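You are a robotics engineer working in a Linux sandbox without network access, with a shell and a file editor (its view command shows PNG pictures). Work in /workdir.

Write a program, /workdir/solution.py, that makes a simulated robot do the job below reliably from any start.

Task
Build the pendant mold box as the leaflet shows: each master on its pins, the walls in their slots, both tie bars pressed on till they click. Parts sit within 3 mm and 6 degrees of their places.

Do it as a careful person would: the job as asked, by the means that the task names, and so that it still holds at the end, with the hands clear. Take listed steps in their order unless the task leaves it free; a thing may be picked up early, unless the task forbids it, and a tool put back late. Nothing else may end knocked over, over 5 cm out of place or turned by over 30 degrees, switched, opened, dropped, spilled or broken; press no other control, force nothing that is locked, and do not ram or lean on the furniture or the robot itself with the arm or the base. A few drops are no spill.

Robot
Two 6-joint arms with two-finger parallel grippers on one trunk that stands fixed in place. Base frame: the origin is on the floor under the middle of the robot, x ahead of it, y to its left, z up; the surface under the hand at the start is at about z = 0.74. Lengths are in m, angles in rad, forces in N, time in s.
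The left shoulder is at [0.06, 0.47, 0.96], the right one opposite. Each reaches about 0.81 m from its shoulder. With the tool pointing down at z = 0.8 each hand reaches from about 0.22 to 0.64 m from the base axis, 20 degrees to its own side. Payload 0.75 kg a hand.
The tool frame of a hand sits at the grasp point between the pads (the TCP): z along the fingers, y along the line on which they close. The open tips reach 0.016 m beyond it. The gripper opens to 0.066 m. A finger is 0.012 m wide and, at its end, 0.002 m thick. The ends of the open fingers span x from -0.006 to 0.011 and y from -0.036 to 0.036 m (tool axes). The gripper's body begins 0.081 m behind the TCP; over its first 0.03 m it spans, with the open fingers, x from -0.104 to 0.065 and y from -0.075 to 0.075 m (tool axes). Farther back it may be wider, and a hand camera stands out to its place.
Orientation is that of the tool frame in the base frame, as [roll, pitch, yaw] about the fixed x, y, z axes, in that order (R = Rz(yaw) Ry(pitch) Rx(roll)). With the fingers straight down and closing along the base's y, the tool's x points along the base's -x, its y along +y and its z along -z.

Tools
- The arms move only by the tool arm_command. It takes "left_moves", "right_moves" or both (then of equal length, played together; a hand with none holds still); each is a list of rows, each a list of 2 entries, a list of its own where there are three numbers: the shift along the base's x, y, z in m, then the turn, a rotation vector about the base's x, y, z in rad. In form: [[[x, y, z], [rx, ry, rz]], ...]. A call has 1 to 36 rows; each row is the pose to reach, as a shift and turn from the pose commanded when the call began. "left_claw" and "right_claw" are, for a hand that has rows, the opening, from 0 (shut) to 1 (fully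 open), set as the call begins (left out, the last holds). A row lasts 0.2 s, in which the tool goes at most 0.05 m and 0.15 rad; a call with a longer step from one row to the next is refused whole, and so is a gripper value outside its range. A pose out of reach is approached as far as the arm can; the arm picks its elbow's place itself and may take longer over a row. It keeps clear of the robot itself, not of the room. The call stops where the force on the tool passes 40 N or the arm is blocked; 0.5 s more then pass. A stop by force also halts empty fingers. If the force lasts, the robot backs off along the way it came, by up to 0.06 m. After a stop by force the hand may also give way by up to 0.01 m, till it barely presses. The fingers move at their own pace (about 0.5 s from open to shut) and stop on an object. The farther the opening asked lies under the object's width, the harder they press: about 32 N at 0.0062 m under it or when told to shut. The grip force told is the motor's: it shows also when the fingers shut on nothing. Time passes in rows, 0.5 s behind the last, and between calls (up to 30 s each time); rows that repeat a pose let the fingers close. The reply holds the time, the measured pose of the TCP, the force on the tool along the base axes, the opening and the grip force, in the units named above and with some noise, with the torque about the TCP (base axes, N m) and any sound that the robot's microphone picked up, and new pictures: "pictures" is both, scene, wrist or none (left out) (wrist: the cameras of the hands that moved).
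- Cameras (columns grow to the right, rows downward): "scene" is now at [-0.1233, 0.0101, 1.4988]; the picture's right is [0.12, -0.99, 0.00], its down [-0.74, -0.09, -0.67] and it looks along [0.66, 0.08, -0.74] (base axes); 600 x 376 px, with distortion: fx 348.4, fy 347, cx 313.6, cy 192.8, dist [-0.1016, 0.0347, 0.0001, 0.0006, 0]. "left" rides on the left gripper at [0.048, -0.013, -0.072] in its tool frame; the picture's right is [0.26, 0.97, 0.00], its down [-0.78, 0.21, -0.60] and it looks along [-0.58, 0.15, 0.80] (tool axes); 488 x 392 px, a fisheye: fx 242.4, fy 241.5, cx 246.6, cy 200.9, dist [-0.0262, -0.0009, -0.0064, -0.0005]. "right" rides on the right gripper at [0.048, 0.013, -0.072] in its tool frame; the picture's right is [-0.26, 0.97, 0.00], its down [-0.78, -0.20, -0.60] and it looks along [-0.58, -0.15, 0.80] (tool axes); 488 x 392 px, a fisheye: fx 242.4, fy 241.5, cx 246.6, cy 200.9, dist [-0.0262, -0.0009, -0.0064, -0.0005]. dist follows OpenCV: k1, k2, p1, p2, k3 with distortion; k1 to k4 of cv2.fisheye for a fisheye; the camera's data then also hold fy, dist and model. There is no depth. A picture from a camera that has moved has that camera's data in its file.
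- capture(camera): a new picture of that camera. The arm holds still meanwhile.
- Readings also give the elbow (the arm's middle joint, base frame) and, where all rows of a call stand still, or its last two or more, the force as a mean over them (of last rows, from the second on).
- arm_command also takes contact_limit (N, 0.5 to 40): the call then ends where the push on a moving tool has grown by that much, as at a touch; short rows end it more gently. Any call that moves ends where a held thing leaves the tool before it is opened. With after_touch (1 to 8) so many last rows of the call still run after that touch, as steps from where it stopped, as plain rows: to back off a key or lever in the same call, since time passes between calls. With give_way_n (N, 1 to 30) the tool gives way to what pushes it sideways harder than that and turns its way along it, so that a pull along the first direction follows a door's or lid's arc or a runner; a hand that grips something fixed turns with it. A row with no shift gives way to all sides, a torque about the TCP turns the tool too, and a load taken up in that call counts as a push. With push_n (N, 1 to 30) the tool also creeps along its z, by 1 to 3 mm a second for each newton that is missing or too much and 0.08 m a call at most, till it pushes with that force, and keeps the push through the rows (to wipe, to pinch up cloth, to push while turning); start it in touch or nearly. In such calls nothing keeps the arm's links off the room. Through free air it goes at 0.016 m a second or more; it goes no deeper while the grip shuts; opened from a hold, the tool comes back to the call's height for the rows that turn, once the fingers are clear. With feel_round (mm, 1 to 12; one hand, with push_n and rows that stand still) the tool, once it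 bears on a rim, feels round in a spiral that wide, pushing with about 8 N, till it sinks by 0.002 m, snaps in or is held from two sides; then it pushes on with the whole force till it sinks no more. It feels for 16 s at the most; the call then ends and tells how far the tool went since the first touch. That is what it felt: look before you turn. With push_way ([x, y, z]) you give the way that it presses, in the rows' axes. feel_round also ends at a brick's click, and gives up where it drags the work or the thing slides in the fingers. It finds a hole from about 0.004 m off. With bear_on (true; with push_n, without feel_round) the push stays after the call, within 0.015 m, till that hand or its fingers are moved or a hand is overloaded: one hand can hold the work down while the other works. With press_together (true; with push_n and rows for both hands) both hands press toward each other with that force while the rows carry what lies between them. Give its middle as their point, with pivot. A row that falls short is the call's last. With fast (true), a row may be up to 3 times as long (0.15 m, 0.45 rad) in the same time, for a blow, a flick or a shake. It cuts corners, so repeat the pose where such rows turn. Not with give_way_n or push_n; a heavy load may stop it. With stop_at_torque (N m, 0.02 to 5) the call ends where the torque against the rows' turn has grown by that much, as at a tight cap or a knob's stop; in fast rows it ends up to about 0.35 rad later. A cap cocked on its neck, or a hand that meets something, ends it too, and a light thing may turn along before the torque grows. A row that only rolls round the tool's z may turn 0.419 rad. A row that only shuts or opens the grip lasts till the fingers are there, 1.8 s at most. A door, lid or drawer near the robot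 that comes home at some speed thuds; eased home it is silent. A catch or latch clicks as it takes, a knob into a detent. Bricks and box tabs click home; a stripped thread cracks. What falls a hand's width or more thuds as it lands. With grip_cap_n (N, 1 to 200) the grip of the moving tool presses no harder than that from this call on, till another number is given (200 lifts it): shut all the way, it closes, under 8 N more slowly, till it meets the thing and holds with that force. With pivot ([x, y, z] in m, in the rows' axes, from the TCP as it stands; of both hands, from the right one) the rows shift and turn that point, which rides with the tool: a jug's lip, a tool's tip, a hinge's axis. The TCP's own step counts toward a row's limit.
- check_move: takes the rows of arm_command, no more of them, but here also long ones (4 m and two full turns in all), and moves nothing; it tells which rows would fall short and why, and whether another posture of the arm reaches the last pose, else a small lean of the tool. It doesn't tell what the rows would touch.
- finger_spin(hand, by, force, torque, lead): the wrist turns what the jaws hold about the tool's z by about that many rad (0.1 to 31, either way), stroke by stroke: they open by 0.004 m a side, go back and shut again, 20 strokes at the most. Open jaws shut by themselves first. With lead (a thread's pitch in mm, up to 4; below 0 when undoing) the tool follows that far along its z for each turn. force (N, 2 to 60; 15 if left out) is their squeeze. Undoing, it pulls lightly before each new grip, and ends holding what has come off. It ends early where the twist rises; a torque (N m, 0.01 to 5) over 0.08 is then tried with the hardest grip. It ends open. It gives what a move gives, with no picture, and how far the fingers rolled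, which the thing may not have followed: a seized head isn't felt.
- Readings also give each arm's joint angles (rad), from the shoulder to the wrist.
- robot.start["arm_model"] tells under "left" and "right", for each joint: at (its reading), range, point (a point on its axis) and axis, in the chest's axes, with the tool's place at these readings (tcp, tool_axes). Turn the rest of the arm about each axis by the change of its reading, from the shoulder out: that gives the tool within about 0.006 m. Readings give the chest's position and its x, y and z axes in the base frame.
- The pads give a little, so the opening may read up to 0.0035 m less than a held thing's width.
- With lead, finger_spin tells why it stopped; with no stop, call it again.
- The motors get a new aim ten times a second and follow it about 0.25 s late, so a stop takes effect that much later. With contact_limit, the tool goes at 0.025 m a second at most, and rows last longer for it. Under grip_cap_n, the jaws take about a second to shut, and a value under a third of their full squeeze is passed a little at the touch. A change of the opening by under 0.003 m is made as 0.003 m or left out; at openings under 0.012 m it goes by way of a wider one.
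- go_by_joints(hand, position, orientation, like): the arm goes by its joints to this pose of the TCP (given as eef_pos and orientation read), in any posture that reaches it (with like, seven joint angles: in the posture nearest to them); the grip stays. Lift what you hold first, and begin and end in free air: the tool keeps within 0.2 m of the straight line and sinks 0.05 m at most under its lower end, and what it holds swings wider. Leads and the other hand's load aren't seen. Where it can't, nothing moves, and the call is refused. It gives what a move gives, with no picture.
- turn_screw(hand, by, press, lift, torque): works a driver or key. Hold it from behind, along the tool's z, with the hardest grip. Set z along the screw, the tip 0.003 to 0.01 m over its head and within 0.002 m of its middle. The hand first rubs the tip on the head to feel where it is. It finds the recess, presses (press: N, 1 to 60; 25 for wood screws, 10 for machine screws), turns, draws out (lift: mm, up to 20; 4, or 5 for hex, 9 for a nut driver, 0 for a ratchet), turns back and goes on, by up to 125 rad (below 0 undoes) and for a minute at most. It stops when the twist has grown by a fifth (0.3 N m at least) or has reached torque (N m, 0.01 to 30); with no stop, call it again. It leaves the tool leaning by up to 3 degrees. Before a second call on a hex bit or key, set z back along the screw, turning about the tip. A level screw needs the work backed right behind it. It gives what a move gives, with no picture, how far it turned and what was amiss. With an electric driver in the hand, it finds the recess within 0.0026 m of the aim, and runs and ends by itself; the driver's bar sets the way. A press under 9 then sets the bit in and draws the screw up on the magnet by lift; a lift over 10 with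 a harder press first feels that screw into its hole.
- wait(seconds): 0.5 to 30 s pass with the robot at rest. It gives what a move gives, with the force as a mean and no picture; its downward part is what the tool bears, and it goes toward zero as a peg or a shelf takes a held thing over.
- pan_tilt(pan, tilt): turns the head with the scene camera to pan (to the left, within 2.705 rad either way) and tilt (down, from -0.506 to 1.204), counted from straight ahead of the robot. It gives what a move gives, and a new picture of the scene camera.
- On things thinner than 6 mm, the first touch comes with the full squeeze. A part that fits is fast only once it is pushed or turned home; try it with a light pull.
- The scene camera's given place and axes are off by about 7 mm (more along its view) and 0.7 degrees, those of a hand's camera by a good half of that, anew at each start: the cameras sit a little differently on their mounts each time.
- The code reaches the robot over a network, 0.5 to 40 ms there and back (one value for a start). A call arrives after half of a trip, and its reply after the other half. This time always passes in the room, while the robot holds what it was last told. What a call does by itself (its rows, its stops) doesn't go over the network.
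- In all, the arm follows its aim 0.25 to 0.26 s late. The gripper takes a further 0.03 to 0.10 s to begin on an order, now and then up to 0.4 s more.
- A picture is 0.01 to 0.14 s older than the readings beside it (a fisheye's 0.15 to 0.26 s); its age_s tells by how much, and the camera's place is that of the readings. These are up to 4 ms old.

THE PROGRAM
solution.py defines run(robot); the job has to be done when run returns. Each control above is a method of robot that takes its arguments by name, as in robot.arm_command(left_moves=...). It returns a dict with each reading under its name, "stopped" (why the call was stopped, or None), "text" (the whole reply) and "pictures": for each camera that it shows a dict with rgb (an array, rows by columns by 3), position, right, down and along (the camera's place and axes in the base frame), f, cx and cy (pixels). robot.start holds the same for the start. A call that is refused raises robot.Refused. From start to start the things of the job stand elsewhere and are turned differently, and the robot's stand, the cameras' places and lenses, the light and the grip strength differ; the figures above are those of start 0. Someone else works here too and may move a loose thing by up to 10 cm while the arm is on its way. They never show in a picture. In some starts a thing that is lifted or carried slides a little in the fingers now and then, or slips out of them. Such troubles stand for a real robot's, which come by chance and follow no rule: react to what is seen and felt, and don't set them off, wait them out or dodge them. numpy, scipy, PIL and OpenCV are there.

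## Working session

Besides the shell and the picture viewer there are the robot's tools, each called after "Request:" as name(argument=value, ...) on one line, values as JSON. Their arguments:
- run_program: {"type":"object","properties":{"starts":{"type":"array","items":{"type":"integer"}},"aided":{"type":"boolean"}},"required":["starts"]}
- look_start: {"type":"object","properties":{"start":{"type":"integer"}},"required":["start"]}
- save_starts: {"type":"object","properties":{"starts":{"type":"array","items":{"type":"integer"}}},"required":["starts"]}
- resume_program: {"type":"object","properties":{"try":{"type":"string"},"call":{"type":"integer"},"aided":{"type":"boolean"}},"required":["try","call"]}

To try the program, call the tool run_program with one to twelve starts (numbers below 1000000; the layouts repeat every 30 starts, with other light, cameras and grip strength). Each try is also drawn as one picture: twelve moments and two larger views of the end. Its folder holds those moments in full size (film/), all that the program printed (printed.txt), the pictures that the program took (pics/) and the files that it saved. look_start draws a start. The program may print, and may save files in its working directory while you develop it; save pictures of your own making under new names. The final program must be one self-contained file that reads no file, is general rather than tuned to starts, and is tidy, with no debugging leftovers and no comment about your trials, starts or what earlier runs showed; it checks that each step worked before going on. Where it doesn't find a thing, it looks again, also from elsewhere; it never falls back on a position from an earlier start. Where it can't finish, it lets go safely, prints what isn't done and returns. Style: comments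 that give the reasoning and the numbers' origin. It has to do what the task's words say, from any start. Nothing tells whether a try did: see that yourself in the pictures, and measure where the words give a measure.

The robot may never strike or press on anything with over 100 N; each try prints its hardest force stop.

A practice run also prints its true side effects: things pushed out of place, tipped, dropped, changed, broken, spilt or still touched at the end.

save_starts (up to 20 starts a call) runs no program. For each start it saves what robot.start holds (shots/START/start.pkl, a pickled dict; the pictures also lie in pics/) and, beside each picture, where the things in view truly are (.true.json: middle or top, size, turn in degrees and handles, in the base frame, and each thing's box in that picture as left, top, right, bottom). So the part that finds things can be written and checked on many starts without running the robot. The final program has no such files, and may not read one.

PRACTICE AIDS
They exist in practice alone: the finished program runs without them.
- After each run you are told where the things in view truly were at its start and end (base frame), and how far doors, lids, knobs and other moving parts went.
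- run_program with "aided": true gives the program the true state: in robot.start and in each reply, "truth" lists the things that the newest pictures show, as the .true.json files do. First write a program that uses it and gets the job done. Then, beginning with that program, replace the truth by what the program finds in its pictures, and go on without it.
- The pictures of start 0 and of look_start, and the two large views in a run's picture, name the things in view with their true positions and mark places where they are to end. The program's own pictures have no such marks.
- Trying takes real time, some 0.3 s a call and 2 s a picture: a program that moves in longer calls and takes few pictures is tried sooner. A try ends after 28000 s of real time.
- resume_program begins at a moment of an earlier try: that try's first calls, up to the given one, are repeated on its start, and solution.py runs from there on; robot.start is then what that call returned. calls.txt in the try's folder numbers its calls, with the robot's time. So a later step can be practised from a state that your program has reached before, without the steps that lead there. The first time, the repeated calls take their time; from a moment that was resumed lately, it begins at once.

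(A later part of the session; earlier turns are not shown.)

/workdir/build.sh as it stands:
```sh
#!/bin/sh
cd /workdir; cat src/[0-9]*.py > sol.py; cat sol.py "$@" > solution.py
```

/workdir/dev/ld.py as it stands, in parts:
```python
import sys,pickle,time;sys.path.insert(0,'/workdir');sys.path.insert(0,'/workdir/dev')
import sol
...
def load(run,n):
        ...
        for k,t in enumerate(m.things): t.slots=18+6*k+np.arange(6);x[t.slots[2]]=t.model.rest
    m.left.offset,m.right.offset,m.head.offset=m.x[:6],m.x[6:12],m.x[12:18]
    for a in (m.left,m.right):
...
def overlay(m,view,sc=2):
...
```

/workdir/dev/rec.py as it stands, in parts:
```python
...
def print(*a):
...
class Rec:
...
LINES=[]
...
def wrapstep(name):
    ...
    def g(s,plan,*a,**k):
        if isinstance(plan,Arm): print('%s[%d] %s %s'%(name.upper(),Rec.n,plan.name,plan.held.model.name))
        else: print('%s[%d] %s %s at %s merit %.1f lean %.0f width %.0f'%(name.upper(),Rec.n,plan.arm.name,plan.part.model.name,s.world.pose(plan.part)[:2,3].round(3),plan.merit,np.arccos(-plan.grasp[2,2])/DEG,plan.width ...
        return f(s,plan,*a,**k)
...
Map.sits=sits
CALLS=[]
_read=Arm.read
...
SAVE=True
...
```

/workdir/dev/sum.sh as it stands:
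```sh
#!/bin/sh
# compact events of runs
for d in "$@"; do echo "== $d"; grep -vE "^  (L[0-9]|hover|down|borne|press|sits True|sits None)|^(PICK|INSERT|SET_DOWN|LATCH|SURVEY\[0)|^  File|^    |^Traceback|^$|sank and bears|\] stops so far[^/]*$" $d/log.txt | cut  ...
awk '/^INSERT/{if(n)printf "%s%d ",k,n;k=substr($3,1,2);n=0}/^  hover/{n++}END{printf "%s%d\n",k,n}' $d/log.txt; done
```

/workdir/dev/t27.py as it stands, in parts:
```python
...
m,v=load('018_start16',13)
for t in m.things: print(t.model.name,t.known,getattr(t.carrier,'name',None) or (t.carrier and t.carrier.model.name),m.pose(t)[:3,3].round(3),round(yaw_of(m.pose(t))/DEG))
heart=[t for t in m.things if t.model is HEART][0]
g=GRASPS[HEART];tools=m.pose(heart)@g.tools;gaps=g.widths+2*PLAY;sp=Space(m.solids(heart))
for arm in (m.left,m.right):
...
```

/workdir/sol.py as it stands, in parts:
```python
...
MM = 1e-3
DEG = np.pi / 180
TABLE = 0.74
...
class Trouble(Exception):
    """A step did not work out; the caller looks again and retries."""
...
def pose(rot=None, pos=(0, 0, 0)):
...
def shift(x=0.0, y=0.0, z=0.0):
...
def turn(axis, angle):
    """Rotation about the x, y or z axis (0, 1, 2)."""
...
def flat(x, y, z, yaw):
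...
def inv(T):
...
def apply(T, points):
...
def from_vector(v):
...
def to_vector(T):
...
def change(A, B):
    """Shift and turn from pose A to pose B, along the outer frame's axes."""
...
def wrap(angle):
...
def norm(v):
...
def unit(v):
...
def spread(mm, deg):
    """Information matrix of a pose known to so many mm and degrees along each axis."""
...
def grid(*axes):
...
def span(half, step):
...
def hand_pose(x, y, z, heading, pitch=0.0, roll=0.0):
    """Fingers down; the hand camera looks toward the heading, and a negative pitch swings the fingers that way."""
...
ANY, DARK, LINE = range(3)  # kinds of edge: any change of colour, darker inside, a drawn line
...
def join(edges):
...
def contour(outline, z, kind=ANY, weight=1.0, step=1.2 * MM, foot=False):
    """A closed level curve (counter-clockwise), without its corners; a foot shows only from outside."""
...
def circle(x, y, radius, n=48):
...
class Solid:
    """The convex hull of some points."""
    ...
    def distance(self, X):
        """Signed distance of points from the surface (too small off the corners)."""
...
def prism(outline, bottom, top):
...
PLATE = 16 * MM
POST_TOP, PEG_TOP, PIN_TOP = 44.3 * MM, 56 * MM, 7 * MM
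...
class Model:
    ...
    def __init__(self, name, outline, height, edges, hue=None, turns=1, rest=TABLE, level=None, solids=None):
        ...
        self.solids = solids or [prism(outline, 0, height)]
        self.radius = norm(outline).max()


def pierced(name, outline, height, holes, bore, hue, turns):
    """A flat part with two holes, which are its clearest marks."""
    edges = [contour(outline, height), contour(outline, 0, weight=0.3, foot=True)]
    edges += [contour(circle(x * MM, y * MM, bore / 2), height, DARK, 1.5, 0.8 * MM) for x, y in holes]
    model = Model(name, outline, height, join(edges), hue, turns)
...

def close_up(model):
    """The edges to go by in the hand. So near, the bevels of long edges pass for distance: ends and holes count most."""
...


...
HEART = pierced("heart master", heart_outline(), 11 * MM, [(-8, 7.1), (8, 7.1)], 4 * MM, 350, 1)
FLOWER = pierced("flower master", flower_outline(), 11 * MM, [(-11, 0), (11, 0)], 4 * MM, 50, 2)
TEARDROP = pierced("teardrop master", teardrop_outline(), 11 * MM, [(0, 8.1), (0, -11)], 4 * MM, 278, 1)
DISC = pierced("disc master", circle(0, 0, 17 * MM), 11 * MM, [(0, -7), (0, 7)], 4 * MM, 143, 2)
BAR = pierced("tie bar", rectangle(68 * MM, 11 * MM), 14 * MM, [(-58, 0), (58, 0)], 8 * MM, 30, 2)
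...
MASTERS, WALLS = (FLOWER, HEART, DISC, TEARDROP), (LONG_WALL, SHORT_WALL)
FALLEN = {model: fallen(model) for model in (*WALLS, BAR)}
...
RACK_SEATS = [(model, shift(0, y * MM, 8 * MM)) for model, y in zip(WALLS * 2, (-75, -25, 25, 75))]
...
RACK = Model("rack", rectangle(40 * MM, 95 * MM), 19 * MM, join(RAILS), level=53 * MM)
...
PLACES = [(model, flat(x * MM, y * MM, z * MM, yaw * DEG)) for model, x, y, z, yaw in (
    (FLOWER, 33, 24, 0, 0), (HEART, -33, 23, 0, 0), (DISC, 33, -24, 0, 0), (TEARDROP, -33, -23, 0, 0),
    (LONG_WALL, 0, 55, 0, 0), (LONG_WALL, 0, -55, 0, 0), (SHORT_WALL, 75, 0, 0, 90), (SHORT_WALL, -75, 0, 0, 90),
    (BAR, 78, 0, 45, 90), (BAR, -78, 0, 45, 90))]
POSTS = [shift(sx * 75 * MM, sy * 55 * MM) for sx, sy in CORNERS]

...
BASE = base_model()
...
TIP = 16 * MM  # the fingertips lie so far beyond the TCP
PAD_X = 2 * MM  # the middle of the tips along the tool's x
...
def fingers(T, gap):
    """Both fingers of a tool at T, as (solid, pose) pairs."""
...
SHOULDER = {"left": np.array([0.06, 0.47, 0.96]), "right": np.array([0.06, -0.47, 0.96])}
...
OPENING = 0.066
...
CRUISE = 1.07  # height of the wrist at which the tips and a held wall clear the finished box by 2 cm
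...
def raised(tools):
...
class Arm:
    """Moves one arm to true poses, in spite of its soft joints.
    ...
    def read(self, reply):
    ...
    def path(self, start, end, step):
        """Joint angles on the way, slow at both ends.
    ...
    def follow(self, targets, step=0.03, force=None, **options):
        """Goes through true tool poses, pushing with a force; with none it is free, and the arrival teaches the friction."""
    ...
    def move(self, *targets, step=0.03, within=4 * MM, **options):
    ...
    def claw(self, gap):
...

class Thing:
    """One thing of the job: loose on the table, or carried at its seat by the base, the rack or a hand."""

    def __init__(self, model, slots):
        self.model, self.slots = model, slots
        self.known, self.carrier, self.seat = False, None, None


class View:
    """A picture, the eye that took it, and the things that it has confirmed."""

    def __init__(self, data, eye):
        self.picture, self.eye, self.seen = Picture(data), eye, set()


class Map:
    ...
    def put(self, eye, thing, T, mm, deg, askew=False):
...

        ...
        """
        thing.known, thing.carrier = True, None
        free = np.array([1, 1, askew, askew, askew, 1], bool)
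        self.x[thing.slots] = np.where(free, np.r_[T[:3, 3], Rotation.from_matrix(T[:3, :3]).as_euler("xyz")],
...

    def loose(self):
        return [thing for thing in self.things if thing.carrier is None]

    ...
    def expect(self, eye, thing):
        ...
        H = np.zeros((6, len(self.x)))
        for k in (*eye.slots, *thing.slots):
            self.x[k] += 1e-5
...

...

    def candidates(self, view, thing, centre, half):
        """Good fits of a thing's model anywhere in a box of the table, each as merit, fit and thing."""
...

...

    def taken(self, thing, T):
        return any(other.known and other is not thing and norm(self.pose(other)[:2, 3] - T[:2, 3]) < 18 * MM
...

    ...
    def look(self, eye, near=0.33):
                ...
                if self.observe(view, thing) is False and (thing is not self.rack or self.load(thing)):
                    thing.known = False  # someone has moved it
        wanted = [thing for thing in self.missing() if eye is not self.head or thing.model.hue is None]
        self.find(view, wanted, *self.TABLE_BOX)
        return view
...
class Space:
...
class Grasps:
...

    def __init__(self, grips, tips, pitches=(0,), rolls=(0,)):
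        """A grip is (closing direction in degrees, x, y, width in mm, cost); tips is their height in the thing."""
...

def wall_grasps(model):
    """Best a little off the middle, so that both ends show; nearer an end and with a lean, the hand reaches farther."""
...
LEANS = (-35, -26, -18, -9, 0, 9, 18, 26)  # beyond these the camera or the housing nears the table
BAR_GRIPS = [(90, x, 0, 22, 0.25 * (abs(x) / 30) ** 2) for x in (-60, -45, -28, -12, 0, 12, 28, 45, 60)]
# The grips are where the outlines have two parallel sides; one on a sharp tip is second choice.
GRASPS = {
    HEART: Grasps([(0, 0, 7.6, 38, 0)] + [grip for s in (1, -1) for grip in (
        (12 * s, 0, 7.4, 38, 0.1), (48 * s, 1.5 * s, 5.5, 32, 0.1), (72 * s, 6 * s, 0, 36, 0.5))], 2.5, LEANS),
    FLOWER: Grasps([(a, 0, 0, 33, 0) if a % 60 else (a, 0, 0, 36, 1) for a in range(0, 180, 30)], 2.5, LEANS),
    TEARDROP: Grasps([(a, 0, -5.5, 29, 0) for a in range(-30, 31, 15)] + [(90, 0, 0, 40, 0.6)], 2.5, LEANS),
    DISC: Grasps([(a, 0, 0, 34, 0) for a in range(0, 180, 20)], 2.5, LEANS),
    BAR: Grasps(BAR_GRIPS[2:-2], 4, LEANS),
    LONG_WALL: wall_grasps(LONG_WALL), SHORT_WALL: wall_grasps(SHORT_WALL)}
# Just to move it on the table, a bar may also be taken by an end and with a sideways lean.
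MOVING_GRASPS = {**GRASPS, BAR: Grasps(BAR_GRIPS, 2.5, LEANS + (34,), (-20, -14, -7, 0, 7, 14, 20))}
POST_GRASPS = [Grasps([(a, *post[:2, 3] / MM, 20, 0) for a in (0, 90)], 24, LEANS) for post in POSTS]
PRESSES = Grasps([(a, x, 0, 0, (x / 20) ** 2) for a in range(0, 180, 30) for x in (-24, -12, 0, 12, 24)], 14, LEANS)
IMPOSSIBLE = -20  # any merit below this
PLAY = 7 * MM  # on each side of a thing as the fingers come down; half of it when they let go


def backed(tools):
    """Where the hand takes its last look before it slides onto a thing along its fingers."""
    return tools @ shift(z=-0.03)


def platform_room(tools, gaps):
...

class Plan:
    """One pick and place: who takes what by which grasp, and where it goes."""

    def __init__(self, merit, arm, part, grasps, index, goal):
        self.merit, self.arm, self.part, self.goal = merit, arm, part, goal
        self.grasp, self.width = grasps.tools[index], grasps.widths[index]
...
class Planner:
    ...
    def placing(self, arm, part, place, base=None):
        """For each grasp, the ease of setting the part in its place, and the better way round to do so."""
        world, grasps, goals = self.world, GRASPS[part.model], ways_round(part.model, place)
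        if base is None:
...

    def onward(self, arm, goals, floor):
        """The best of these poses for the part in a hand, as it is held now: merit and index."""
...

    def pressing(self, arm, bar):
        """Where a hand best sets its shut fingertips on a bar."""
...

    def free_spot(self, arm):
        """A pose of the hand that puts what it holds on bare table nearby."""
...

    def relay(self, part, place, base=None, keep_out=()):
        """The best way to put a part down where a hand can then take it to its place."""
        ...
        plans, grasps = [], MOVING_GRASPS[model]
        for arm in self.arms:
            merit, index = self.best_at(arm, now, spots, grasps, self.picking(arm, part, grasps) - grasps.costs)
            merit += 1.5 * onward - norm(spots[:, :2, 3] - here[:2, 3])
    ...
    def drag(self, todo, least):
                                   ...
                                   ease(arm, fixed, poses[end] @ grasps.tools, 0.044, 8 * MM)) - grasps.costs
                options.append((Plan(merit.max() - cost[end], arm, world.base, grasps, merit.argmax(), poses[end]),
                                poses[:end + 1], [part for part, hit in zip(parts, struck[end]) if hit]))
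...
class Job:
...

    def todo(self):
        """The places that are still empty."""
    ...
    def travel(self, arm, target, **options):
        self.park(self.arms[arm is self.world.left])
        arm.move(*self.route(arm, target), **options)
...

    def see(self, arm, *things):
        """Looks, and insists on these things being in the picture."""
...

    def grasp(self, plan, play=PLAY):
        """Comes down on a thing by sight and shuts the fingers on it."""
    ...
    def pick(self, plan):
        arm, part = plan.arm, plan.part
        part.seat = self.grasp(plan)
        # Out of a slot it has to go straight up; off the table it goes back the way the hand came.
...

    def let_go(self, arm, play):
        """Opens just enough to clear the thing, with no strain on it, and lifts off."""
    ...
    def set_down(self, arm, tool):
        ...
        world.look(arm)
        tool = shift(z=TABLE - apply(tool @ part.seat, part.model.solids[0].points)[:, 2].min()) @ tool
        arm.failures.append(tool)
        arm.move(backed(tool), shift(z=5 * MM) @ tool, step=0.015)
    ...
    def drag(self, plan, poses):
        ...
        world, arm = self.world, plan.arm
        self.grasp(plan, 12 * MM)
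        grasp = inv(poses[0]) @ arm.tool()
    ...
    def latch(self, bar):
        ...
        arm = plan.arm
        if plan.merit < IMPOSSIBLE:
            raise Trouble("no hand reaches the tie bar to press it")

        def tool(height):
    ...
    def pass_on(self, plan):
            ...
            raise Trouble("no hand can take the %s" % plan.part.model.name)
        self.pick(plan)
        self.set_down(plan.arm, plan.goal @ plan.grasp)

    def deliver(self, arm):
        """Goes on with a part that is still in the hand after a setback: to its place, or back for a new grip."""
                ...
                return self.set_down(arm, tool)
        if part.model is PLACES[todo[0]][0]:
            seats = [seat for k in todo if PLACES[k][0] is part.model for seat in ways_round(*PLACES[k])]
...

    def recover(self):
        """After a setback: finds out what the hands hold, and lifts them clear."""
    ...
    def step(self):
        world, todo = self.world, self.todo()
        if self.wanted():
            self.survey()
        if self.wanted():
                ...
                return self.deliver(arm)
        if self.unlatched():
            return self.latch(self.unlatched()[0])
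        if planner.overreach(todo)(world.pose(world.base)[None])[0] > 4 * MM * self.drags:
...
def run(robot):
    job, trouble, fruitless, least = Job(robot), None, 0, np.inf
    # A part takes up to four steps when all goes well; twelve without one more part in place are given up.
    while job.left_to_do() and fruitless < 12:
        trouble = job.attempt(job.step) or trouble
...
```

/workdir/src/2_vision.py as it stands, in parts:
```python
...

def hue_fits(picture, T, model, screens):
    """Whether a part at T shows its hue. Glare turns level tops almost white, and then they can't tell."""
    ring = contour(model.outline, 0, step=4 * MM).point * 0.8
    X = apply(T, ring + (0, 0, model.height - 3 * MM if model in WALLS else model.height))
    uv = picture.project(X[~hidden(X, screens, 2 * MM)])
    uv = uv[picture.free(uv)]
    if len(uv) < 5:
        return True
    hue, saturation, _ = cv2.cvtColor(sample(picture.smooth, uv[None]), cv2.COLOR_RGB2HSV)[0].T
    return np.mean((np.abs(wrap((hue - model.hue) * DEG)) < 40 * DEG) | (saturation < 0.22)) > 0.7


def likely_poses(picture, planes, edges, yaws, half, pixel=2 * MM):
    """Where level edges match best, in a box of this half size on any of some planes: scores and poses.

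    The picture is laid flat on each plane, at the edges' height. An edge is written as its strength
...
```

```bash
cd /workdir && cat > dev/ed.py <<'E'
import glob
def _file(a):
    fs=[f for f in sorted(glob.glob('/workdir/src/[0-9]*.py')) if a in open(f).read()]
    if len(fs)!=1 or open(fs[0]).read().count(a)!=1: print('!! FAILED',len(fs),repr(a[:70])); return None
    return fs[0]
def sub(a,b):
    f=_file(a)
    if f: s=open(f).read(); open(f,'w').write(s.replace(a,b))
def between(a,b,new):
    f=_file(a)
    if f:
        s=open(f).read(); i=s.index(a); j=len(s) if b is None else s.find(b,i)
        if j<0: print('!! FAILED end',b); return
        open(f,'w').write(s[:i]+new+s[j:])
E
cat > /tmp/e1.py <<'E'
import sys;sys.path.insert(0,'/workdir/dev')
from ed import *
# ---- models
sub('''        self.radius = norm(outline).max()
''','''        self.radius = norm(outline).max()

    def yaws(self, step, ways=1):
        """Turns to try in a search, so far apart at the rim; the outline may look the same in several ways."""
        sector = 2 * np.pi / len(self.turns) / ways
        return np.linspace(0, sector, int(sector * self.radius / step) + 1, endpoint=False)
''')
sub('''POSTS = [shift''','''PINS = [(prism(circle(*hole, 2 * MM, 8), 0, PIN_TOP), place) for model, place in PLACES[:4] for hole in model.holes]
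POSTS = [shift''')
# ---- vision
between('def hue_fits','def likely_poses','''def hue_fits(picture, T, model, screens):
    """Whether a part at T shows its hue. Glare turns level tops almost white, and then they can't tell."""
    ring = contour(model.outline, 0, step=4 * MM).point * 0.8
    X = apply(T, ring + (0, 0, model.height - 3 * MM if model in WALLS else model.height))
    uv = picture.project(X[~hidden(X, screens, 2 * MM)])
    uv = uv[picture.free(uv)]
    if len(uv) < 5:
        return True
    hue, saturation, value = cv2.cvtColor(sample(picture.smooth, uv[None]), cv2.COLOR_RGB2HSV)[0].T
    pale = saturation < (0.1 if model in FALLEN.values() else 0.22)  # a bare rectangle could be a piece of table
    grey = (saturation < 0.3) & (value < 150)
    return np.mean(((np.abs(wrap((hue - model.hue) * DEG)) < 40 * DEG) | pale) & ~grey) > 0.7


''')
sub('def likely_poses(picture, planes, edges, yaws, half, pixel=2 * MM):','def likely_poses(picture, planes, edges, yaws, half, pixel):')
open('/workdir/src/2_vision.py','a').write('''

def slopes(steepest, step=15 * DEG):
    """Turns that tilt a level plane every way, about a step apart."""
    result = []
    for tilt in np.arange(0, steepest + step / 2, step):
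        for way in np.linspace(0, 2 * np.pi, int(2 * np.pi * np.sin(tilt) / step) + 1, endpoint=False):
            result.append(turn(2, way) @ turn(1, tilt) @ turn(2, -way))
    return result
''')
# ---- map
between('class Thing:','class View:','''class Thing:
    """One thing of the job: loose on the table, or carried at its seat by the base, the rack or a hand.

    Its model is that of its kind, unless it has fallen on its side.
    """

    def __init__(self, model, slots):
        self.kind, self.model, self.slots = model, model, slots
        self.known, self.askew, self.carrier, self.seat = False, False, None, None
        self.spot = None  # where to look for it first, once it has gone missing


''')
sub('thing.known, thing.carrier = True, None\n','thing.known, thing.askew, thing.carrier = True, askew, None\n')
sub('''    def loose(self):''','''    def lose(self, thing):
        """Gives a thing up as missing; a wall that isn't held up will have toppled."""
        thing.spot = self.pose(thing)[:2, 3]
        thing.known, thing.carrier = False, None
        if thing.kind in WALLS:
            thing.model = FALLEN[thing.kind]

    def loose(self):''')
sub('''        for k in (*eye.slots, *thing.slots):''','''        for k in {*eye.slots, *(thing.carrier or thing).slots}:''')
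between('    def candidates(self','    def taken(self','''    def candidates(self, view, thing):
        """Good fits of a thing's model anywhere flat on the table, each as merit, fit and thing."""
        model, picture, (centre, half) = thing.model, view.picture, self.TABLE_BOX
        edges, solids = self.shape(thing)
        screens, level = self.screens(view.eye, thing), top_edges(model, edges)
        # The base's outline looks the same both ways round; the drawn lines decide in the fit.
        ways = (0, np.pi) if thing is self.base else (0,)
        yaws = model.yaws(5 * MM, len(ways))
        if thing is self.leaflet:
            yaws, centre, half = span(30 * DEG, 1.5 * DEG) - np.pi / 2, (0.65, 0), (0.17, 0.35)  # behind, facing us
        loose = 8 if view.eye is self.head else 3
        # Only its holes tell how a flower or a disc is turned, and they are too fine for the first search.
        cover = np.linalg.inv(spread([25 if thing is self.leaflet else loose, loose, 8],
                                     [1.5, 1.5, 40 if model in MASTERS else 2]))
        small, table = model.hue is not None, inv(view.eye.camera()) @ shift(*centre, model.rest)
        likely = sorted(likely_poses(picture, [table], level, yaws, half, 2 * MM), key=lambda entry: -entry[0])
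        for T in (T @ turn(2, way) for _, T in likely[:12] for way in ways):
            shown = len(visible_edges(picture, T, level, solids, screens)) / len(level)
            if shown < (0.7 if small else 0.5) or small and norm(T[:3, 3]) > 0.46:  # farther off, masters look alike
                continue
            fit = locate(picture, T, cover, edges, solids, screens)
            coloured = [(model, np.eye(4))] * small + [(part.model, part.seat) for part in self.load(thing)]
            if fit.share > (0.84 if small else 0.68) and all(
                    hue_fits(picture, fit.T @ seat, part, screens) for part, seat in coloured):
                yield fit.share + 0.1 * shown, fit, thing

    def find(self, view, things):
        """Looks for things flat on the table; where two models fit the same spot, the better one takes it."""
        fits = [entry for thing in things for entry in self.candidates(view, thing)]
        for _, fit, thing in sorted(fits, key=lambda entry: -entry[0]):
            T = view.eye.camera() @ fit.T
            if thing not in view.seen and not self.taken(thing, T):
                self.put(view.eye, thing, T, 10, 3)
                thing.known = bool(self.observe(view, thing, fit.T))

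    def strays(self, view, part, model):
        """Good fits of a model near where a part went missing, at any height and slant, each as merit, fit and model."""
        camera, solids = view.eye.camera(), [(model.solids[0], np.eye(4))]
        back, screens, level = inv(camera), self.screens(view.eye, part), top_edges(model, model.edges)
        alike = [other for other in self.things if other.model.hue == model.hue and (other.known or other.carrier)]
        blanks = [(other.model.solids[0], self.pose(other)) for other in alike] + fingers(view.eye.tool(), view.eye.gap)
        picture = view.picture.without([(solid, back @ T) for solid, T in blanks])
        pixel, likely = 2 * MM if model in MASTERS else 3 * MM, []
        for slope in slopes(90 * DEG if part.kind in WALLS else 45 * DEG):
            plane = back @ shift(*part.spot, TABLE + 0.03) @ slope
            if plane[:3, 2] @ unit(plane[:3, 3]) < -0.45:  # not seen too much from the side
                planes = [plane @ shift(z=z) for z in span(0.03 * slope[2, 2] + 0.08 * norm(slope[:2, 2]), 0.012)]
                likely += likely_poses(picture, planes, level, model.yaws(2.5 * pixel), [model.radius + 0.11] * 2, pixel)

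        def plausible(T):
            lowest = apply(camera @ T, model.solids[0].points)[:, 2].min() - TABLE
            return (-10 * MM < lowest < PLATE + PEG_TOP + 10 * MM and hue_fits(picture, T, model, ())
                    and len(visible_edges(picture, T, level, solids, screens)) > 0.65 * len(level))

        best = (T for _, T in sorted(likely, key=lambda entry: -entry[0])[:1000] if plausible(T))
        cover = np.linalg.inv(spread([3, 3, 6], [8, 8, 40 if model in MASTERS else 2]))
        for T in itertools.islice(best, 20):
            fit = locate(picture, T, cover, model.edges, solids, screens)
            if fit.share > 0.77 and plausible(fit.T):
                yield fit.share + 0.1 * len(visible_edges(picture, fit.T, level, solids, screens)) / len(level), fit, model

    def find_stray(self, view, part):
        """Looks for a dropped part that may have come to lie on other things, or on its side."""
        models = [FALLEN[part.kind]] if part.kind in WALLS else [part.kind] + [FALLEN[BAR]] * (part.kind is BAR)
        fits = [entry for model in models for entry in self.strays(view, part, model)]
        if fits:
            _, fit, part.model = max(fits, key=lambda entry: entry[0])
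            T = view.eye.camera() @ fit.T
            if part.kind in WALLS and abs(T[2, 1]) > abs(T[2, 2]):  # it stands after all
                T, part.model = max(T @ part.model.upright, key=lambda T: T[2, 2]), part.kind
            self.put(view.eye, part, T, 15, 10, askew=True)
            if self.observe(view, part, inv(view.eye.camera()) @ T):
                part.spot = T[:2, 3]
            else:
                part.known, part.model = False, models[0]

''')
sub('''                    thing.known = False  # someone has moved it''','''                    self.lose(thing)  # someone has moved it''')
sub('self.find(view, wanted, *self.TABLE_BOX)','self.find(view, wanted)')
sub('''def close_up(model):''','''def top_edges(model, edges):
    """The edges that the finder goes by."""
    return edges[(np.abs(edges.point[:, 2] - model.level) < 0.1 * MM) & (edges.kind != LINE)]


def close_up(model):''')
E
python3 /tmp/e1.py
cat > /tmp/e2.py <<'E'
import sys;sys.path.insert(0,'/workdir/dev')
from ed import *
between('    def __init__(self, grips, tips, pitches','def wall_grasps','''    def __init__(self, grips, tips, pitches=(0,), rolls=(0,), askew=False):
        """A grip is (closing direction in degrees, x, y, width in mm, cost); tips is their height in the thing."""
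        rows = []
        for (angle, x, y, width, cost), flip, pitch, roll in itertools.product(grips, (-90, 90), pitches, rolls):
            # A lean lowers one corner of the 10 mm wide tips, or one of the open fingers. Beside a thing
            # that lies askew there may be room for that, and the higher finger has to get low enough.
            lift = 5 * abs(np.sin(pitch * DEG)) + (-width / 2 if askew else width / 2 + 6) * abs(np.sin(roll * DEG))
            tool = hand_pose(x * MM, y * MM, (tips + lift) * MM, (angle + flip) * DEG, pitch * DEG, roll * DEG)
            rows.append((tool @ shift(-PAD_X, 0, -TIP), width * MM, cost + (pitch / 35) ** 2 + (roll / 18) ** 2))
        self.tools, self.widths, self.costs = map(np.array, zip(*rows))


def grips_across(model):
    """Grips all along a bar or wall, the nearer its middle the better."""
    half_x, half_y = model.outline.max(0) / MM
    return [(90, x, 0, 2 * half_y, 0.25 * (x / 30) ** 2) for x in np.linspace(8 - half_x, half_x - 8, 11)]


''')
between('BAR_GRIPS = [','PRESSES = ','''# The grips are where the outlines have two parallel sides; one on a sharp tip is second choice.
GRIPS = {
    HEART: [(0, 0, 7.6, 38, 0)] + [grip for s in (1, -1) for grip in (
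        (12 * s, 0, 7.4, 38, 0.1), (48 * s, 1.5 * s, 5.5, 32, 0.1), (72 * s, 6 * s, 0, 36, 0.5))],
    FLOWER: [(a, 0, 0, 33, 0) if a % 60 else (a, 0, 0, 36, 1) for a in range(0, 180, 30)],
    TEARDROP: [(a, 0, -5.5, 29, 0) for a in range(-30, 31, 15)] + [(90, 0, 0, 40, 0.6)],
    DISC: [(a, 0, 0, 34, 0) for a in range(0, 180, 20)],
    **{model: grips_across(model) for model in (BAR, *WALLS, *FALLEN.values())}}
TIPS = {**dict.fromkeys((*MASTERS, BAR), 2.5), **dict.fromkeys(WALLS, 23),
        **{lying: 8 if model is BAR else 0.5 for model, lying in FALLEN.items()}}
GRASPS = {
    **{model: Grasps(GRIPS[model], TIPS[model], LEANS) for model in MASTERS},
    **{model: wall_grasps(model) for model in WALLS},
    # A fallen part is held off its middle, which leaves room for the hand that takes it over.
    **{model: Grasps(GRIPS[model][:4] + GRIPS[model][-4:], TIPS[model], LEANS) for model in FALLEN.values()},
    BAR: Grasps([(90, x, 0, 22, 0.25 * (x / 30) ** 2) for x in (-28, -12, 0, 12, 28)], 4, LEANS)}
# Just to move it, a part may also be taken by an end and with a sideways lean.
ROLLS = (-20, -14, -7, 0, 7, 14, 20)
MOVING_GRASPS = {**GRASPS, BAR: Grasps(GRIPS[BAR], TIPS[BAR], LEANS + (34,), ROLLS)}
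STRAY_GRASPS = {model: Grasps(GRIPS[model], TIPS[model], LEANS, ROLLS, True) for model in GRIPS}
POST_GRASPS = [Grasps([(a, *post[:2, 3] / MM, 20, 0) for a in (0, 90)], 24, LEANS) for post in POSTS]
''')
sub('''class Plan:''','''def hands_apart(tools, gap, other_gap):
    """How far a hand at these poses stays from the other hand, in whose frame they are given."""
    X = (Space.HAND + Space.OPENS * gap) @ tools[:, :3, :3].transpose(0, 2, 1) + tools[:, None, :3, 3]
    solids = fingers(np.eye(4), other_gap) + [(Solid(Space.HAND[Space.OPENS[:, 1] == 0]), np.eye(4))]
    return np.min([solid.distance(apply(inv(T), X)).min(1) for solid, T in solids], 0)


def resting(arm, tools):
    """These poses of a hand, raised or lowered till what it holds or an open fingertip just meets the table."""
    tips = grid([-3 * MM, 7 * MM], np.array([-1, 1]) * (arm.gap / 2 + PLAY + 3 * MM), [TIP])
    points = np.vstack([apply(arm.held.seat, arm.held.model.solids[0].points), tips])
    tools = np.array(tools)
    tools[..., 2, 3] = TABLE - (tools[..., 2, :3] @ points.T).min(-1)
    return tools


class Plan:''')
between('    def onward(self','    def pressing','''    def onward(self, arm, tools, floor):
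        """The ease of these poses for a hand that lets go of a part there; the nearer, the better."""
        merit = ease(arm, Space(self.world.solids(), floor), tools, arm.gap + PLAY, 1.0 * MM, 0.06)
        return merit - norm(tools[:, :2, 3] - arm.tool()[:2, 3])

    def placeable(self, arm, part, todo):
        """For each grasp, the ease of setting a part, upright, in the easiest of its free places."""
        return np.max([self.placing(arm, part, PLACES[k][1])[0] for k in todo if PLACES[k][0] is part.kind], 0)

    def giver(self, part, todo):
        """The hand that should take up a fallen part: not the one that is better placed to build it in."""
        return min(self.arms, key=lambda arm: self.placeable(arm, part, todo).max())

    def salvage(self, arm, part, todo):
        """A hand's best way to take up a part that lies askew or on its side.

        There may be no room but right on top of other things, so these are tried lowered, too.
        """
        world, grasps = self.world, (STRAY_GRASPS if part.askew else GRASPS)[part.model]
        solids = world.solids(part) + [(solid, world.pose(world.base) @ T) for solid, T in PINS]
        tools, merit = world.pose(part) @ grasps.tools, []
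        for lowered, play in itertools.product((0, 4 * MM, 7 * MM), (PLAY, 3 * MM)):
            space = Space([(solid, shift(z=-lowered) @ T) for solid, T in solids])
            merit.append(ease(arm, space, tools, grasps.widths + 2 * play, 3 * MM) - 0.25 * (lowered + PLAY - play) / MM)
        merit = np.array(merit) - grasps.costs - 2 * np.maximum(0.8 + tools[:, 2, 2], 0)
        if part.model is not part.kind:  # off its middle, the other hand can take it over at once
            merit += 2 * (arm is self.giver(part, todo)) + 1.5 * (np.abs((grasps.tools @ (0, 0, TIP, 1))[:, 0]) > 16 * MM)
        way, best = np.unravel_index(merit.argmax(), merit.shape)
        return Plan(merit.max(), arm, part, grasps, best, None, (PLAY, 3 * MM)[way % 2])

    def meeting(self, giver, taker, todo):
        """How a fallen part is handed over: the taker's Plan, with the giver's pose as its goal, and the part's seat as upright.

        The part is tilted about its length till both hands come at it from above, each from its own side.
        """
        part, space, options = giver.held, Space(self.world.solids()), []
        grasps = GRASPS[part.kind]
        poses = np.array([flat(x, y, CRUISE - 0.14, yaw) @ turn(0, tilt) for x, y, yaw, tilt in grid(
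            (0.3, 0.36, 0.42), (-0.06, 0, 0.06), span(175 * DEG, 15 * DEG), np.array([-55, -45, -35, 35, 45, 55]) * DEG)])
        poses = poses @ shift(z=-part.kind.height / 2)
        onward = np.maximum(self.placeable(taker, part, todo), -3 - grasps.costs)
        for seat in part.seat @ part.model.upright:
            gives = poses @ inv(seat)
            apart = np.minimum(*(hands_apart(seat @ tools, 5 * PLAY, giver.gap + 2 * PLAY)
                                 for tools in (grasps.tools, backed(grasps.tools))))
            merit = onward + np.where(apart > 5 * MM, np.minimum(apart / (6 * MM), 3), 5 * IMPOSSIBLE)
            for k in np.argsort(-merit)[:8]:
                total = merit[k]
                for arm, tools in ((giver, gives), (taker, poses @ grasps.tools[k])):
                    own_side = -np.sign(SHOULDER[arm.name][1]) * tools[:, 1, 2]
                    total = total + own_side + 200 * np.minimum(-0.4 - tools[:, 2, 2], 0) + ease(arm, space, tools, OPENING, 0.02)
                options.append((Plan(total.max(), taker, part, grasps, k, gives[total.argmax()]), seat))
        return max(options, key=lambda option: option[0].merit)

''')
sub('''    def __init__(self, merit, arm, part, grasps, index, goal):
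        self.merit, self.arm, self.part, self.goal = merit, arm, part, goal''','''    def __init__(self, merit, arm, part, grasps, index, goal, play=PLAY):
        self.merit, self.arm, self.part, self.goal, self.play = merit, arm, part, goal, play''')
sub('''grasps, goals = self.world, GRASPS[part.model], ways_round(part.model, place)''','''grasps, goals = self.world, GRASPS[part.kind], ways_round(part.kind, place)''')
sub('''Plan(merit.max() - cost[end], arm, world.base, grasps, merit.argmax(), poses[end]),''','''Plan(merit.max() - cost[end], arm, world.base, grasps, merit.argmax(), poses[end], 12 * MM),''')
between('    def free_spot(self','    def relay(','''    def free_spot(self, arm, next_hand=None):
        """A pose of the hand that puts what it holds on bare table nearby, where the next hand can take it."""
        model, seat, space = arm.held.model, arm.held.seat, Space(self.world.solids())
        spots = self.spots(model, space)
        # The fingers stay level even if the part is cocked between them; it drops flat as they open.
        tools = resting(arm, spots @ inv(turn(0, np.arctan2(-seat[1, 2], -seat[2, 2])) @ seat))
        merit = self.onward(arm, tools, TABLE)
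        if next_hand:
            merit += np.maximum(self.best_at(next_hand, space, spots, GRASPS[model], -GRASPS[model].costs)[0], -10)
        return tools[merit.argmax()]

    def viewpoint(self, spot):
        """The hand and the pose for a look at a spot, from a side that hasn't been tried yet."""
        leans = grid(np.arange(0, 360, 30), (-28, 0, 20)) * DEG
        tools = np.array([hand_pose(*spot, TABLE, *lean) @ shift(z=-0.22) for lean in leans])
        space = Space(self.world.solids())
        merit = np.array([ease(arm, space, tools, OPENING, 0.02) - 0.5 * bool(arm.held) for arm in self.arms])
        hand, best = np.unravel_index(merit.argmax(), merit.shape)
        self.arms[hand].failures.append(tools[best])
        return self.arms[hand], tools[best]

''')
# ---- job
sub('''    def see(self, arm, *things):''','''    def hunt(self, thing):
        """Looks from several sides at where a thing went missing; a part found askew has to show in a second picture."""
        for _ in range(6):
            arm, tool = self.planner.viewpoint(thing.spot)
            self.travel(arm, tool, within=0.03, **({} if arm.held else arm.claw(OPENING)))
            view = self.world.look(arm, 0.45)
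            if thing in view.seen:
                break
            if not thing.known and thing.kind.hue is not None:
                self.world.find_stray(view, thing)

    def see(self, arm, *things):''')
between('    def grasp(self, plan','    def let_go(','''    def grasp(self, plan):
        """Comes down on a thing by sight and shuts the fingers on it."""
        world, arm, part = self.world, plan.arm, plan.part
        planned, whole = world.pose(part), part.carrier or part

        def tool():
            moved = change(planned, world.pose(part))
            if not whole.known or norm(moved[:3]) > 15 * MM or norm(moved[3:]) > 12 * DEG:
                raise Trouble("the %s has been moved" % part.model.name)
            return world.pose(part) @ plan.grasp

        self.travel(arm, arm.above(backed(tool())), **arm.claw(plan.width + 2 * plan.play))
        world.look(arm)
        above = backed(tool())
        arm.failures.append(tool())
        arm.move(above, step=0.02, within=3 * MM)
        self.see(arm, whole)
        seat = self.close_on(plan, tool())
        arm.failures.pop()
        return seat

    def close_on(self, plan, tool):
        """Slides the open fingers onto a thing and shuts them; gives its seat in the hand."""
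        arm = plan.arm
        arm.move(tool, step=0.012, within=2 * MM)
        # The pads square the thing up between them; the rest of the hand's miss stays in the grip.
        seat = from_vector(to_vector(inv(arm.tool()) @ tool) * (1, 0, 1, 0, 1, 0)) @ inv(plan.grasp)
        arm.grip(0)
        if abs(arm.gap + 1.5 * MM - plan.width) > 4 * MM or arm.gap < EMPTY:
            arm.grip(plan.width + 2 * plan.play)
            raise Trouble("the fingers missed the %s" % plan.part.model.name)
        return seat

    def pick(self, plan):
        arm, part = plan.arm, plan.part
        if plan.merit < IMPOSSIBLE:
            raise Trouble("no hand can take the %s" % part.model.name)
        part.seat = self.grasp(plan)
        # Out of a slot or off pins it has to go straight up; off the table it goes back the way the hand came.
        way = [] if part.carrier or part.askew else [backed(arm.tool())]
        arm.leeway = (spread(2.5, [8, 4, 4]) if part.askew else spread(2, [2, 5, 1]) if part.model in MASTERS
                      else spread([1.5, 1.2, 1], [1, 1.5, 0.2]))
        arm.held, part.carrier, part.askew = part, arm, False
        arm.move(*way, arm.above(way[0] if way else arm.tool()), step=0.015, within=0.02)
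        self.see(arm, part)

    def hand_over(self, giver, plan, upright):
        """The other hand takes a fallen part the way it is held for building; upright is its seat, seen that way."""
        world, taker, part = self.world, plan.arm, plan.part
        standing = inv(part.seat) @ upright
        giver.failures.append(plan.goal)
        self.travel(giver, plan.goal, within=8 * MM)
        self.see(giver, part)
        lying = part.model, part.seat
        part.model, part.seat = part.kind, part.seat @ standing
        try:
            taker.move(*self.route(taker, world.pose(part) @ plan.grasp @ shift(z=-0.09)), **taker.claw(5 * PLAY))
            self.see(taker, part)
            taker.move(backed(world.pose(part) @ plan.grasp), step=0.015, within=3 * MM)
            self.see(taker, part)
            part.seat = self.close_on(plan, world.pose(part) @ plan.grasp)
        except Trouble:
            part.model, part.seat = lying
            taker.follow([taker.tool() @ shift(z=-0.06)], step=0.012)
            raise
        taker.held, part.carrier, taker.leeway = part, taker, spread(2, [2, 2, 3])
        self.let_go(giver, 2 * PLAY)
        giver.move(backed(giver.tool()), within=0.02)
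        self.park(giver)
        self.see(taker, part)

''')
sub('''        tool = shift(z=TABLE - apply(tool @ part.seat, part.model.solids[0].points)[:, 2].min()) @ tool
''','''        tool = resting(arm, tool)
''')
sub('self.grasp(plan, 12 * MM)','self.grasp(plan)')
sub('''        if plan.merit < IMPOSSIBLE:
            raise Trouble("no hand can take the %s" % plan.part.model.name)
        self.pick(plan)''','''        self.pick(plan)''')
between('''        if part.model is PLACES[todo[0]][0]:''','''    def recover(self''','''        if part.model is not part.kind:
            giver = self.planner.giver(part, todo)
            plan, upright = self.planner.meeting(giver, self.other(giver), todo) if arm is giver else (None, None)
            if plan and plan.merit > IMPOSSIBLE:
                return self.hand_over(giver, plan, upright)
            return self.set_down(arm, self.planner.free_spot(arm, giver))
        if part.model is PLACES[todo[0]][0] and abs(part.seat[1, 2]) < 4 * DEG:
            seats = [seat for k in todo if PLACES[k][0] is part.model for seat in ways_round(*PLACES[k])]
            merit = self.planner.onward(arm, world.pose(world.base) @ seats @ inv(part.seat), BASE.rest)
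            if merit.max() > -0.5:
                return self.build_in(arm, seats[merit.argmax()])
        self.put_aside(arm)

    def put_aside(self, arm):
        """Frees the hand: a wall goes back into the rack, any other part on the table."""
        world, model = self.world, arm.held.model
        if model not in WALLS:
            return self.set_down(arm, self.planner.free_spot(arm))
        seats = [seat for _, slot in RACK_SEATS for seat in ways_round(model, slot)
                 if all(norm(slot[:3, 3] - other.seat[:3, 3]) > 0.01 for other in world.load(world.rack))]
        best = self.planner.onward(arm, world.pose(world.rack) @ seats @ inv(arm.held.seat), TABLE + RACK.height).argmax()
        if not self.insert(arm, world.rack, seats[best], RACK.height - seats[best][2, 3]):
            raise Trouble("the %s did not go back into the rack" % model.name)

''')
between('''        for arm in self.arms:
            lost = arm.held''','''        if self.wanted():
            raise''','''        reply = self.robot.wait(seconds=2)  # till what may have fallen has come to rest
        for arm in self.arms:
            arm.read(reply)
            lost = arm.held is not None and arm.gap < EMPTY
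            if lost:
                self.world.lose(arm.held)
                arm.held = None
            if arm.tool()[2, 3] < raised(arm.tool())[2, 3] - 0.01:
                arm.follow([arm.above(arm.tool())], step=0.012)
            if lost:
                arm.grip(OPENING)
                self.world.look(arm)

    def step(self):
        world, todo = self.world, self.todo()
        for thing in self.wanted():
            if self.planner and thing.spot is not None and not thing.known:
                self.hunt(thing)
        if self.wanted():
            self.survey()
''')
sub('''        if self.unlatched():
            return self.latch''','''        for part in world.loose():
            if part.askew or part.model is not part.kind:
                return self.pick(best_of(planner.salvage(arm, part, todo) for arm in self.arms))
        if self.unlatched():
            return self.latch''')
sub('''        self.park(self.arms[arm is self.world.left])''','''        self.park(self.other(arm))''')
sub('''    def todo(self):''','''    def other(self, arm):
        return self.arms[arm is self.world.left]

    def todo(self):''')
sub("twelve without one more part","sixteen without one more part");sub("fruitless < 12","fruitless < 16")
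E
python3 /tmp/e2.py; ./build.sh dev/rec.py; python3 -c "
import time;t=time.time()
import sol;print(time.time()-t,{k.name:len(v.tools) for k,v in sol.STRAY_GRASPS.items()})"
```

```text
0.9432282447814941 {'heart master': 784, 'flower master': 672, 'teardrop master': 672, 'disc master': 1008, 'tie bar': 1232, 'long wall': 1232, 'short wall': 1232, 'fallen long wall': 1232, 'fallen short wall': 1232, 'fallen tie bar': 1232}
```

```bash
cd /workdir && cat > /tmp/e3.py <<'E'
import sys;sys.path.insert(0,'/workdir/dev')
from ed import *
sub('''                return self.pick(best_of(planner.salvage(arm, part, todo) for arm in self.arms))
''','''                return self.rescue(part)
''')
sub('''    def deliver(self, arm):''','''    def rescue(self, part):
        """Takes up a part that lies askew or on its side; a flat one is laid on the table for a proper grip."""
        plan = best_of(self.planner.salvage(arm, part, self.todo()) for arm in self.arms)
        self.pick(plan)
        if part.model in (*MASTERS, BAR):
            self.put_aside(plan.arm)

    def deliver(self, arm):''')
E
python3 /tmp/e3.py
python3 - <<'E'
s=open('/workdir/dev/rec.py').read()
s=s.replace('''CALLS=[]''','''def rpy(T): return '%s rpy%s'%((T[:3,3]*1000).round(0),Rotation.from_matrix(T[:3,:3]).as_euler('xyz',True).round(0))
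_fs=Map.find_stray
def find_stray(s,view,part):
    LINES.clear();t0=time.process_time();_fs(s,view,part)
    print('STRAY L%d %.0fs'%(Rec.looks,time.process_time()-t0),part.model.name,rpy(s.pose(part)) if part.known else 'none',' | '.join(LINES))
    if SAVE and part.known: cv2.imwrite('look%03d.jpg'%Rec.looks,overlay(s,view),[cv2.IMWRITE_JPEG_QUALITY,88])
Map.find_stray=find_stray
_hunt=Job.hunt
def hunt(s,t): print('HUNT[%d]'%Rec.n,t.model.name,t.spot.round(3));_hunt(s,t);print('HUNTED L%d'%Rec.looks,t.model.name,t.known and rpy(s.world.pose(t)),t.askew)
Job.hunt=hunt
_ho=Job.hand_over
def hand_over(s,giver,plan,up): print('HANDOVER[%d] L%d'%(Rec.n,Rec.looks),giver.name,'merit %.1f'%plan.merit,rpy(plan.goal),'grip',(inv(plan.part.seat)[:3,3]*1000).round(0),(plan.grasp[:3,3]*1000).round(0));_ho(s,giver,plan,up)
Job.hand_over=hand_over
CALLS=[]''')
s=s.replace("print('%s[%d] %s %s at %s merit %.1f lean %.0f width %.0f'%(name.upper(),","print('%s[%d] %s %s at %s merit %.1f lean %.0f width %.0f'%('SALVAGE' if plan.part.askew or plan.part.model is not plan.part.kind else name.upper(),")
open('/workdir/dev/rec.py','w').write(s)
s=open('/workdir/dev/ld.py').read()
s=s.replace('''    m.left.offset,m.right''','''    for t in m.things:
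        if not hasattr(t,'kind'): t.kind,t.askew,t.spot=t.model,False,None
    m.left.offset,m.right''')
open('/workdir/dev/ld.py','w').write(s)
E
cat > dev/drop.py <<'E'


# ======== development harness: lets parts go at random moments
class Drop:
    P={'master':0.3,'wall':0.6,'bar':0.6};rng=None;left=None;frac=None;done=set()
_pick0=Job.pick
def pick(s,plan):
    if Drop.rng is None: Drop.rng=np.random.default_rng(int(abs(s.robot.start['left_eef_pos'][0])*1e5))
    part=plan.part;Drop.left=None
    if part not in Drop.done and Drop.rng.random()<Drop.P[part.kind.name.split()[-1]]:
        Drop.left=Drop.rng.choice([0,1,2,3],p=[.35,.3,.2,.15] if part.kind in WALLS else [0,.4,.35,.25])
    Drop.done.add(part)
    return _pick0(s,plan)
Job.pick=pick
_move0=Arm.move
def move(s,*t,**k):
    if s.held and Drop.left is not None:
        if Drop.left==0: Drop.frac,Drop.left=Drop.rng.uniform(.1,1),None
        else: Drop.left-=1
    return _move0(s,*t,**k)
Arm.move=move
_send0=Arm.send
def send(s,commands,**o):
    if Drop.frac is None: return _send0(s,commands,**o)
    f,Drop.frac=Drop.frac,None
    _send0(s,commands[:int(f*len(commands))+1],**o)
    print('DROP[%d] L%d'%(Rec.n,Rec.looks),s.held.model.name,rpy(Rec.job.world.pose(s.held)))
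    _send0(s,[s.command]*3,**s.claw(s.gap+8*MM));_send0(s,[s.command]*5,**s.claw(0))
    return False
Arm.send=send
E
./build.sh dev/rec.py dev/drop.py; python3 -c "import solution"; sed -i 's/^(PICK|/^(PICK|/' dev/sum.sh
```

```text
(no output)
```

Request:
run_program(starts=[2,11,16])

```text
start 2: the program ran to its end; ended at 986 s after 426 calls; force stops 0; side effects: none; picture: runs/022_start2/film.png
truly, at the start (base frame, m): mold box base middle [0.56, 0.074, 0.776], turned 124.0 degrees; heart master middle [0.316, -0.055, 0.746], turned -86.0 degrees; flower master middle [0.292, -0.256, 0.746], turned -107.0 degrees; teardrop master middle [0.343, 0.142, 0.746], turned -54.0 degrees; disc master middle [0.582, -0.093, 0.746], turned 144.0 degrees; long mold wall middle [0.462, 0.291, 0.77], turned -73.0 degrees; short mold wall middle [0.51, 0.305, 0.77], turned -73.0 degrees; long mold wall middle [0.558, 0.32, 0.77], turned -73.0 degrees; short mold wall middle [0.606, 0.334, 0.77], turned -73.0 degrees; tie bar middle [0.468, -0.168, 0.747], turned -8.0 degrees; tie bar middle [0.64, -0.209, 0.747], turned 6.0 degrees; wall rack middle [0.534, 0.312, 0.749], turned -73.0 degrees
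truly, at the end (base frame, m): mold box base middle [0.486, 0.105, 0.776], turned 93.0 degrees; heart master middle [0.465, 0.071, 0.762], turned 93.0 degrees; flower master middle [0.461, 0.136, 0.762], turned 93.0 degrees; teardrop master middle [0.511, 0.073, 0.762], turned 93.0 degrees; disc master middle [0.508, 0.139, 0.762], turned 91.0 degrees; long mold wall middle [0.342, -0.005, 0.742], turned -90.0 degrees; short mold wall middle [0.509, 0.308, 0.77], turned -73.0 degrees; long mold wall middle [0.554, 0.332, 0.77], turned -73.0 degrees; short mold wall middle [0.608, 0.335, 0.77], turned -73.0 degrees; tie bar middle [0.468, -0.168, 0.747], turned -8.0 degrees; tie bar middle [0.64, -0.209, 0.747], turned 6.0 degrees; wall rack middle [0.534, 0.312, 0.749], turned -73.0 degrees
END placed 4 latched 0 calls 426 looks 122 real 928s cpu 143s

start 11: the program ran to its end; ended at 1843 s after 577 calls; force stops 0; side effects: none; picture: runs/022_start11/film.png
truly, at the start (base frame, m): mold box base middle [0.41, 0.018, 0.776], turned 92.0 degrees; heart master middle [0.275, -0.194, 0.746], turned -176.0 degrees; flower master middle [0.269, -0.068, 0.746], turned 177.0 degrees; teardrop master middle [0.532, -0.191, 0.746], turned 58.0 degrees; disc master middle [0.534, -0.079, 0.746], turned 124.0 degrees; long mold wall middle [0.284, 0.181, 0.77], turned -68.0 degrees; short mold wall middle [0.33, 0.2, 0.77], turned -68.0 degrees; long mold wall middle [0.376, 0.218, 0.77], turned -68.0 degrees; short mold wall middle [0.423, 0.237, 0.77], turned -68.0 degrees; tie bar middle [0.329, -0.31, 0.747], turned -88.0 degrees; tie bar middle [0.443, -0.172, 0.747], turned -4.0 degrees; wall rack middle [0.353, 0.209, 0.749],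 turned -68.0 degrees; pendant mold box leaflet middle [0.729, 0.001, 0.873], turned -88.0 degrees
truly, at the end (base frame, m): mold box base middle [0.412, 0.028, 0.776], turned 86.0 degrees; heart master middle [0.386, -0.003, 0.762], turned 86.0 degrees; flower master middle [0.39, 0.062, 0.762], turned -93.0 degrees; teardrop master middle [0.432, -0.007, 0.762], turned 85.0 degrees; disc master middle [0.438, 0.059, 0.762], turned 88.0 degrees; long mold wall middle [0.467, 0.023, 0.778], turned 86.0 degrees; short mold wall middle [0.329, 0.199, 0.77], turned -68.0 degrees; long mold wall middle [0.375, 0.219, 0.77], turned -68.0 degrees; short mold wall middle [0.422, 0.237, 0.77], turned -68.0 degrees; tie bar middle [0.329, -0.31, 0.747], turned -88.0 degrees; tie bar middle [0.443, -0.172, 0.747], turned -4.0 degrees; wall rack middle [0.353, 0.209, 0.749], turned -68.0 degrees
END placed 5 latched 0 calls 577 looks 189 real 1705s cpu 604s

start 16: the program ran to its end; ended at 3171 s after 974 calls; force stops 0; side effects: none; picture: runs/022_start16/film.png
truly, at the start (base frame, m): mold box base middle [0.347, 0.072, 0.776], turned 179.0 degrees; heart master middle [0.197, 0.178, 0.746], turned 90.0 degrees; flower master middle [0.383, -0.166, 0.746], turned 161.0 degrees; teardrop master middle [0.232, -0.053, 0.746], turned -110.0 degrees; disc master middle [0.246, -0.167, 0.746], turned 56.0 degrees; long mold wall middle [0.309, 0.238, 0.77], turned -87.0 degrees; short mold wall middle [0.359, 0.241, 0.77], turned -87.0 degrees; long mold wall middle [0.409, 0.243, 0.77], turned -87.0 degrees; short mold wall middle [0.459, 0.246, 0.77], turned -87.0 degrees; tie bar middle [0.493, -0.195, 0.747], turned -149.0 degrees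; tie bar middle [0.506, 0.09, 0.747], turned -150.0 degrees; wall rack middle [0.384, 0.242, 0.749], turned -87.0 degrees; pendant mold box leaflet middle [0.71, 0.041, 0.873], turned -85.0 degrees
truly, at the end (base frame, m): mold box base middle [0.348, 0.071, 0.776], turned 179.0 degrees; heart master middle [0.38, 0.047, 0.762], turned 179.0 degrees; flower master middle [0.314, 0.048, 0.762], turned 179.0 degrees; teardrop master middle [0.381, 0.094, 0.762], turned 179.0 degrees; disc master middle [0.315, 0.096, 0.762], turned -1.0 degrees; long mold wall middle [0.349, 0.126, 0.778], turned 179.0 degrees; short mold wall middle [0.356, 0.241, 0.77], turned -87.0 degrees; long mold wall middle [0.347, 0.016, 0.778], turned -1.0 degrees; short mold wall middle [0.272, 0.073, 0.778], turned 89.0 degrees; tie bar middle [0.493, -0.195, 0.747], turned -149.0 degrees; tie bar middle [0.506, 0.09, 0.747], turned -150.0 degrees; wall rack middle [0.381, 0.242, 0.749], turned -87.0 degrees
END placed 6 latched 0 calls 974 looks 325 real 2716s cpu 788s
```

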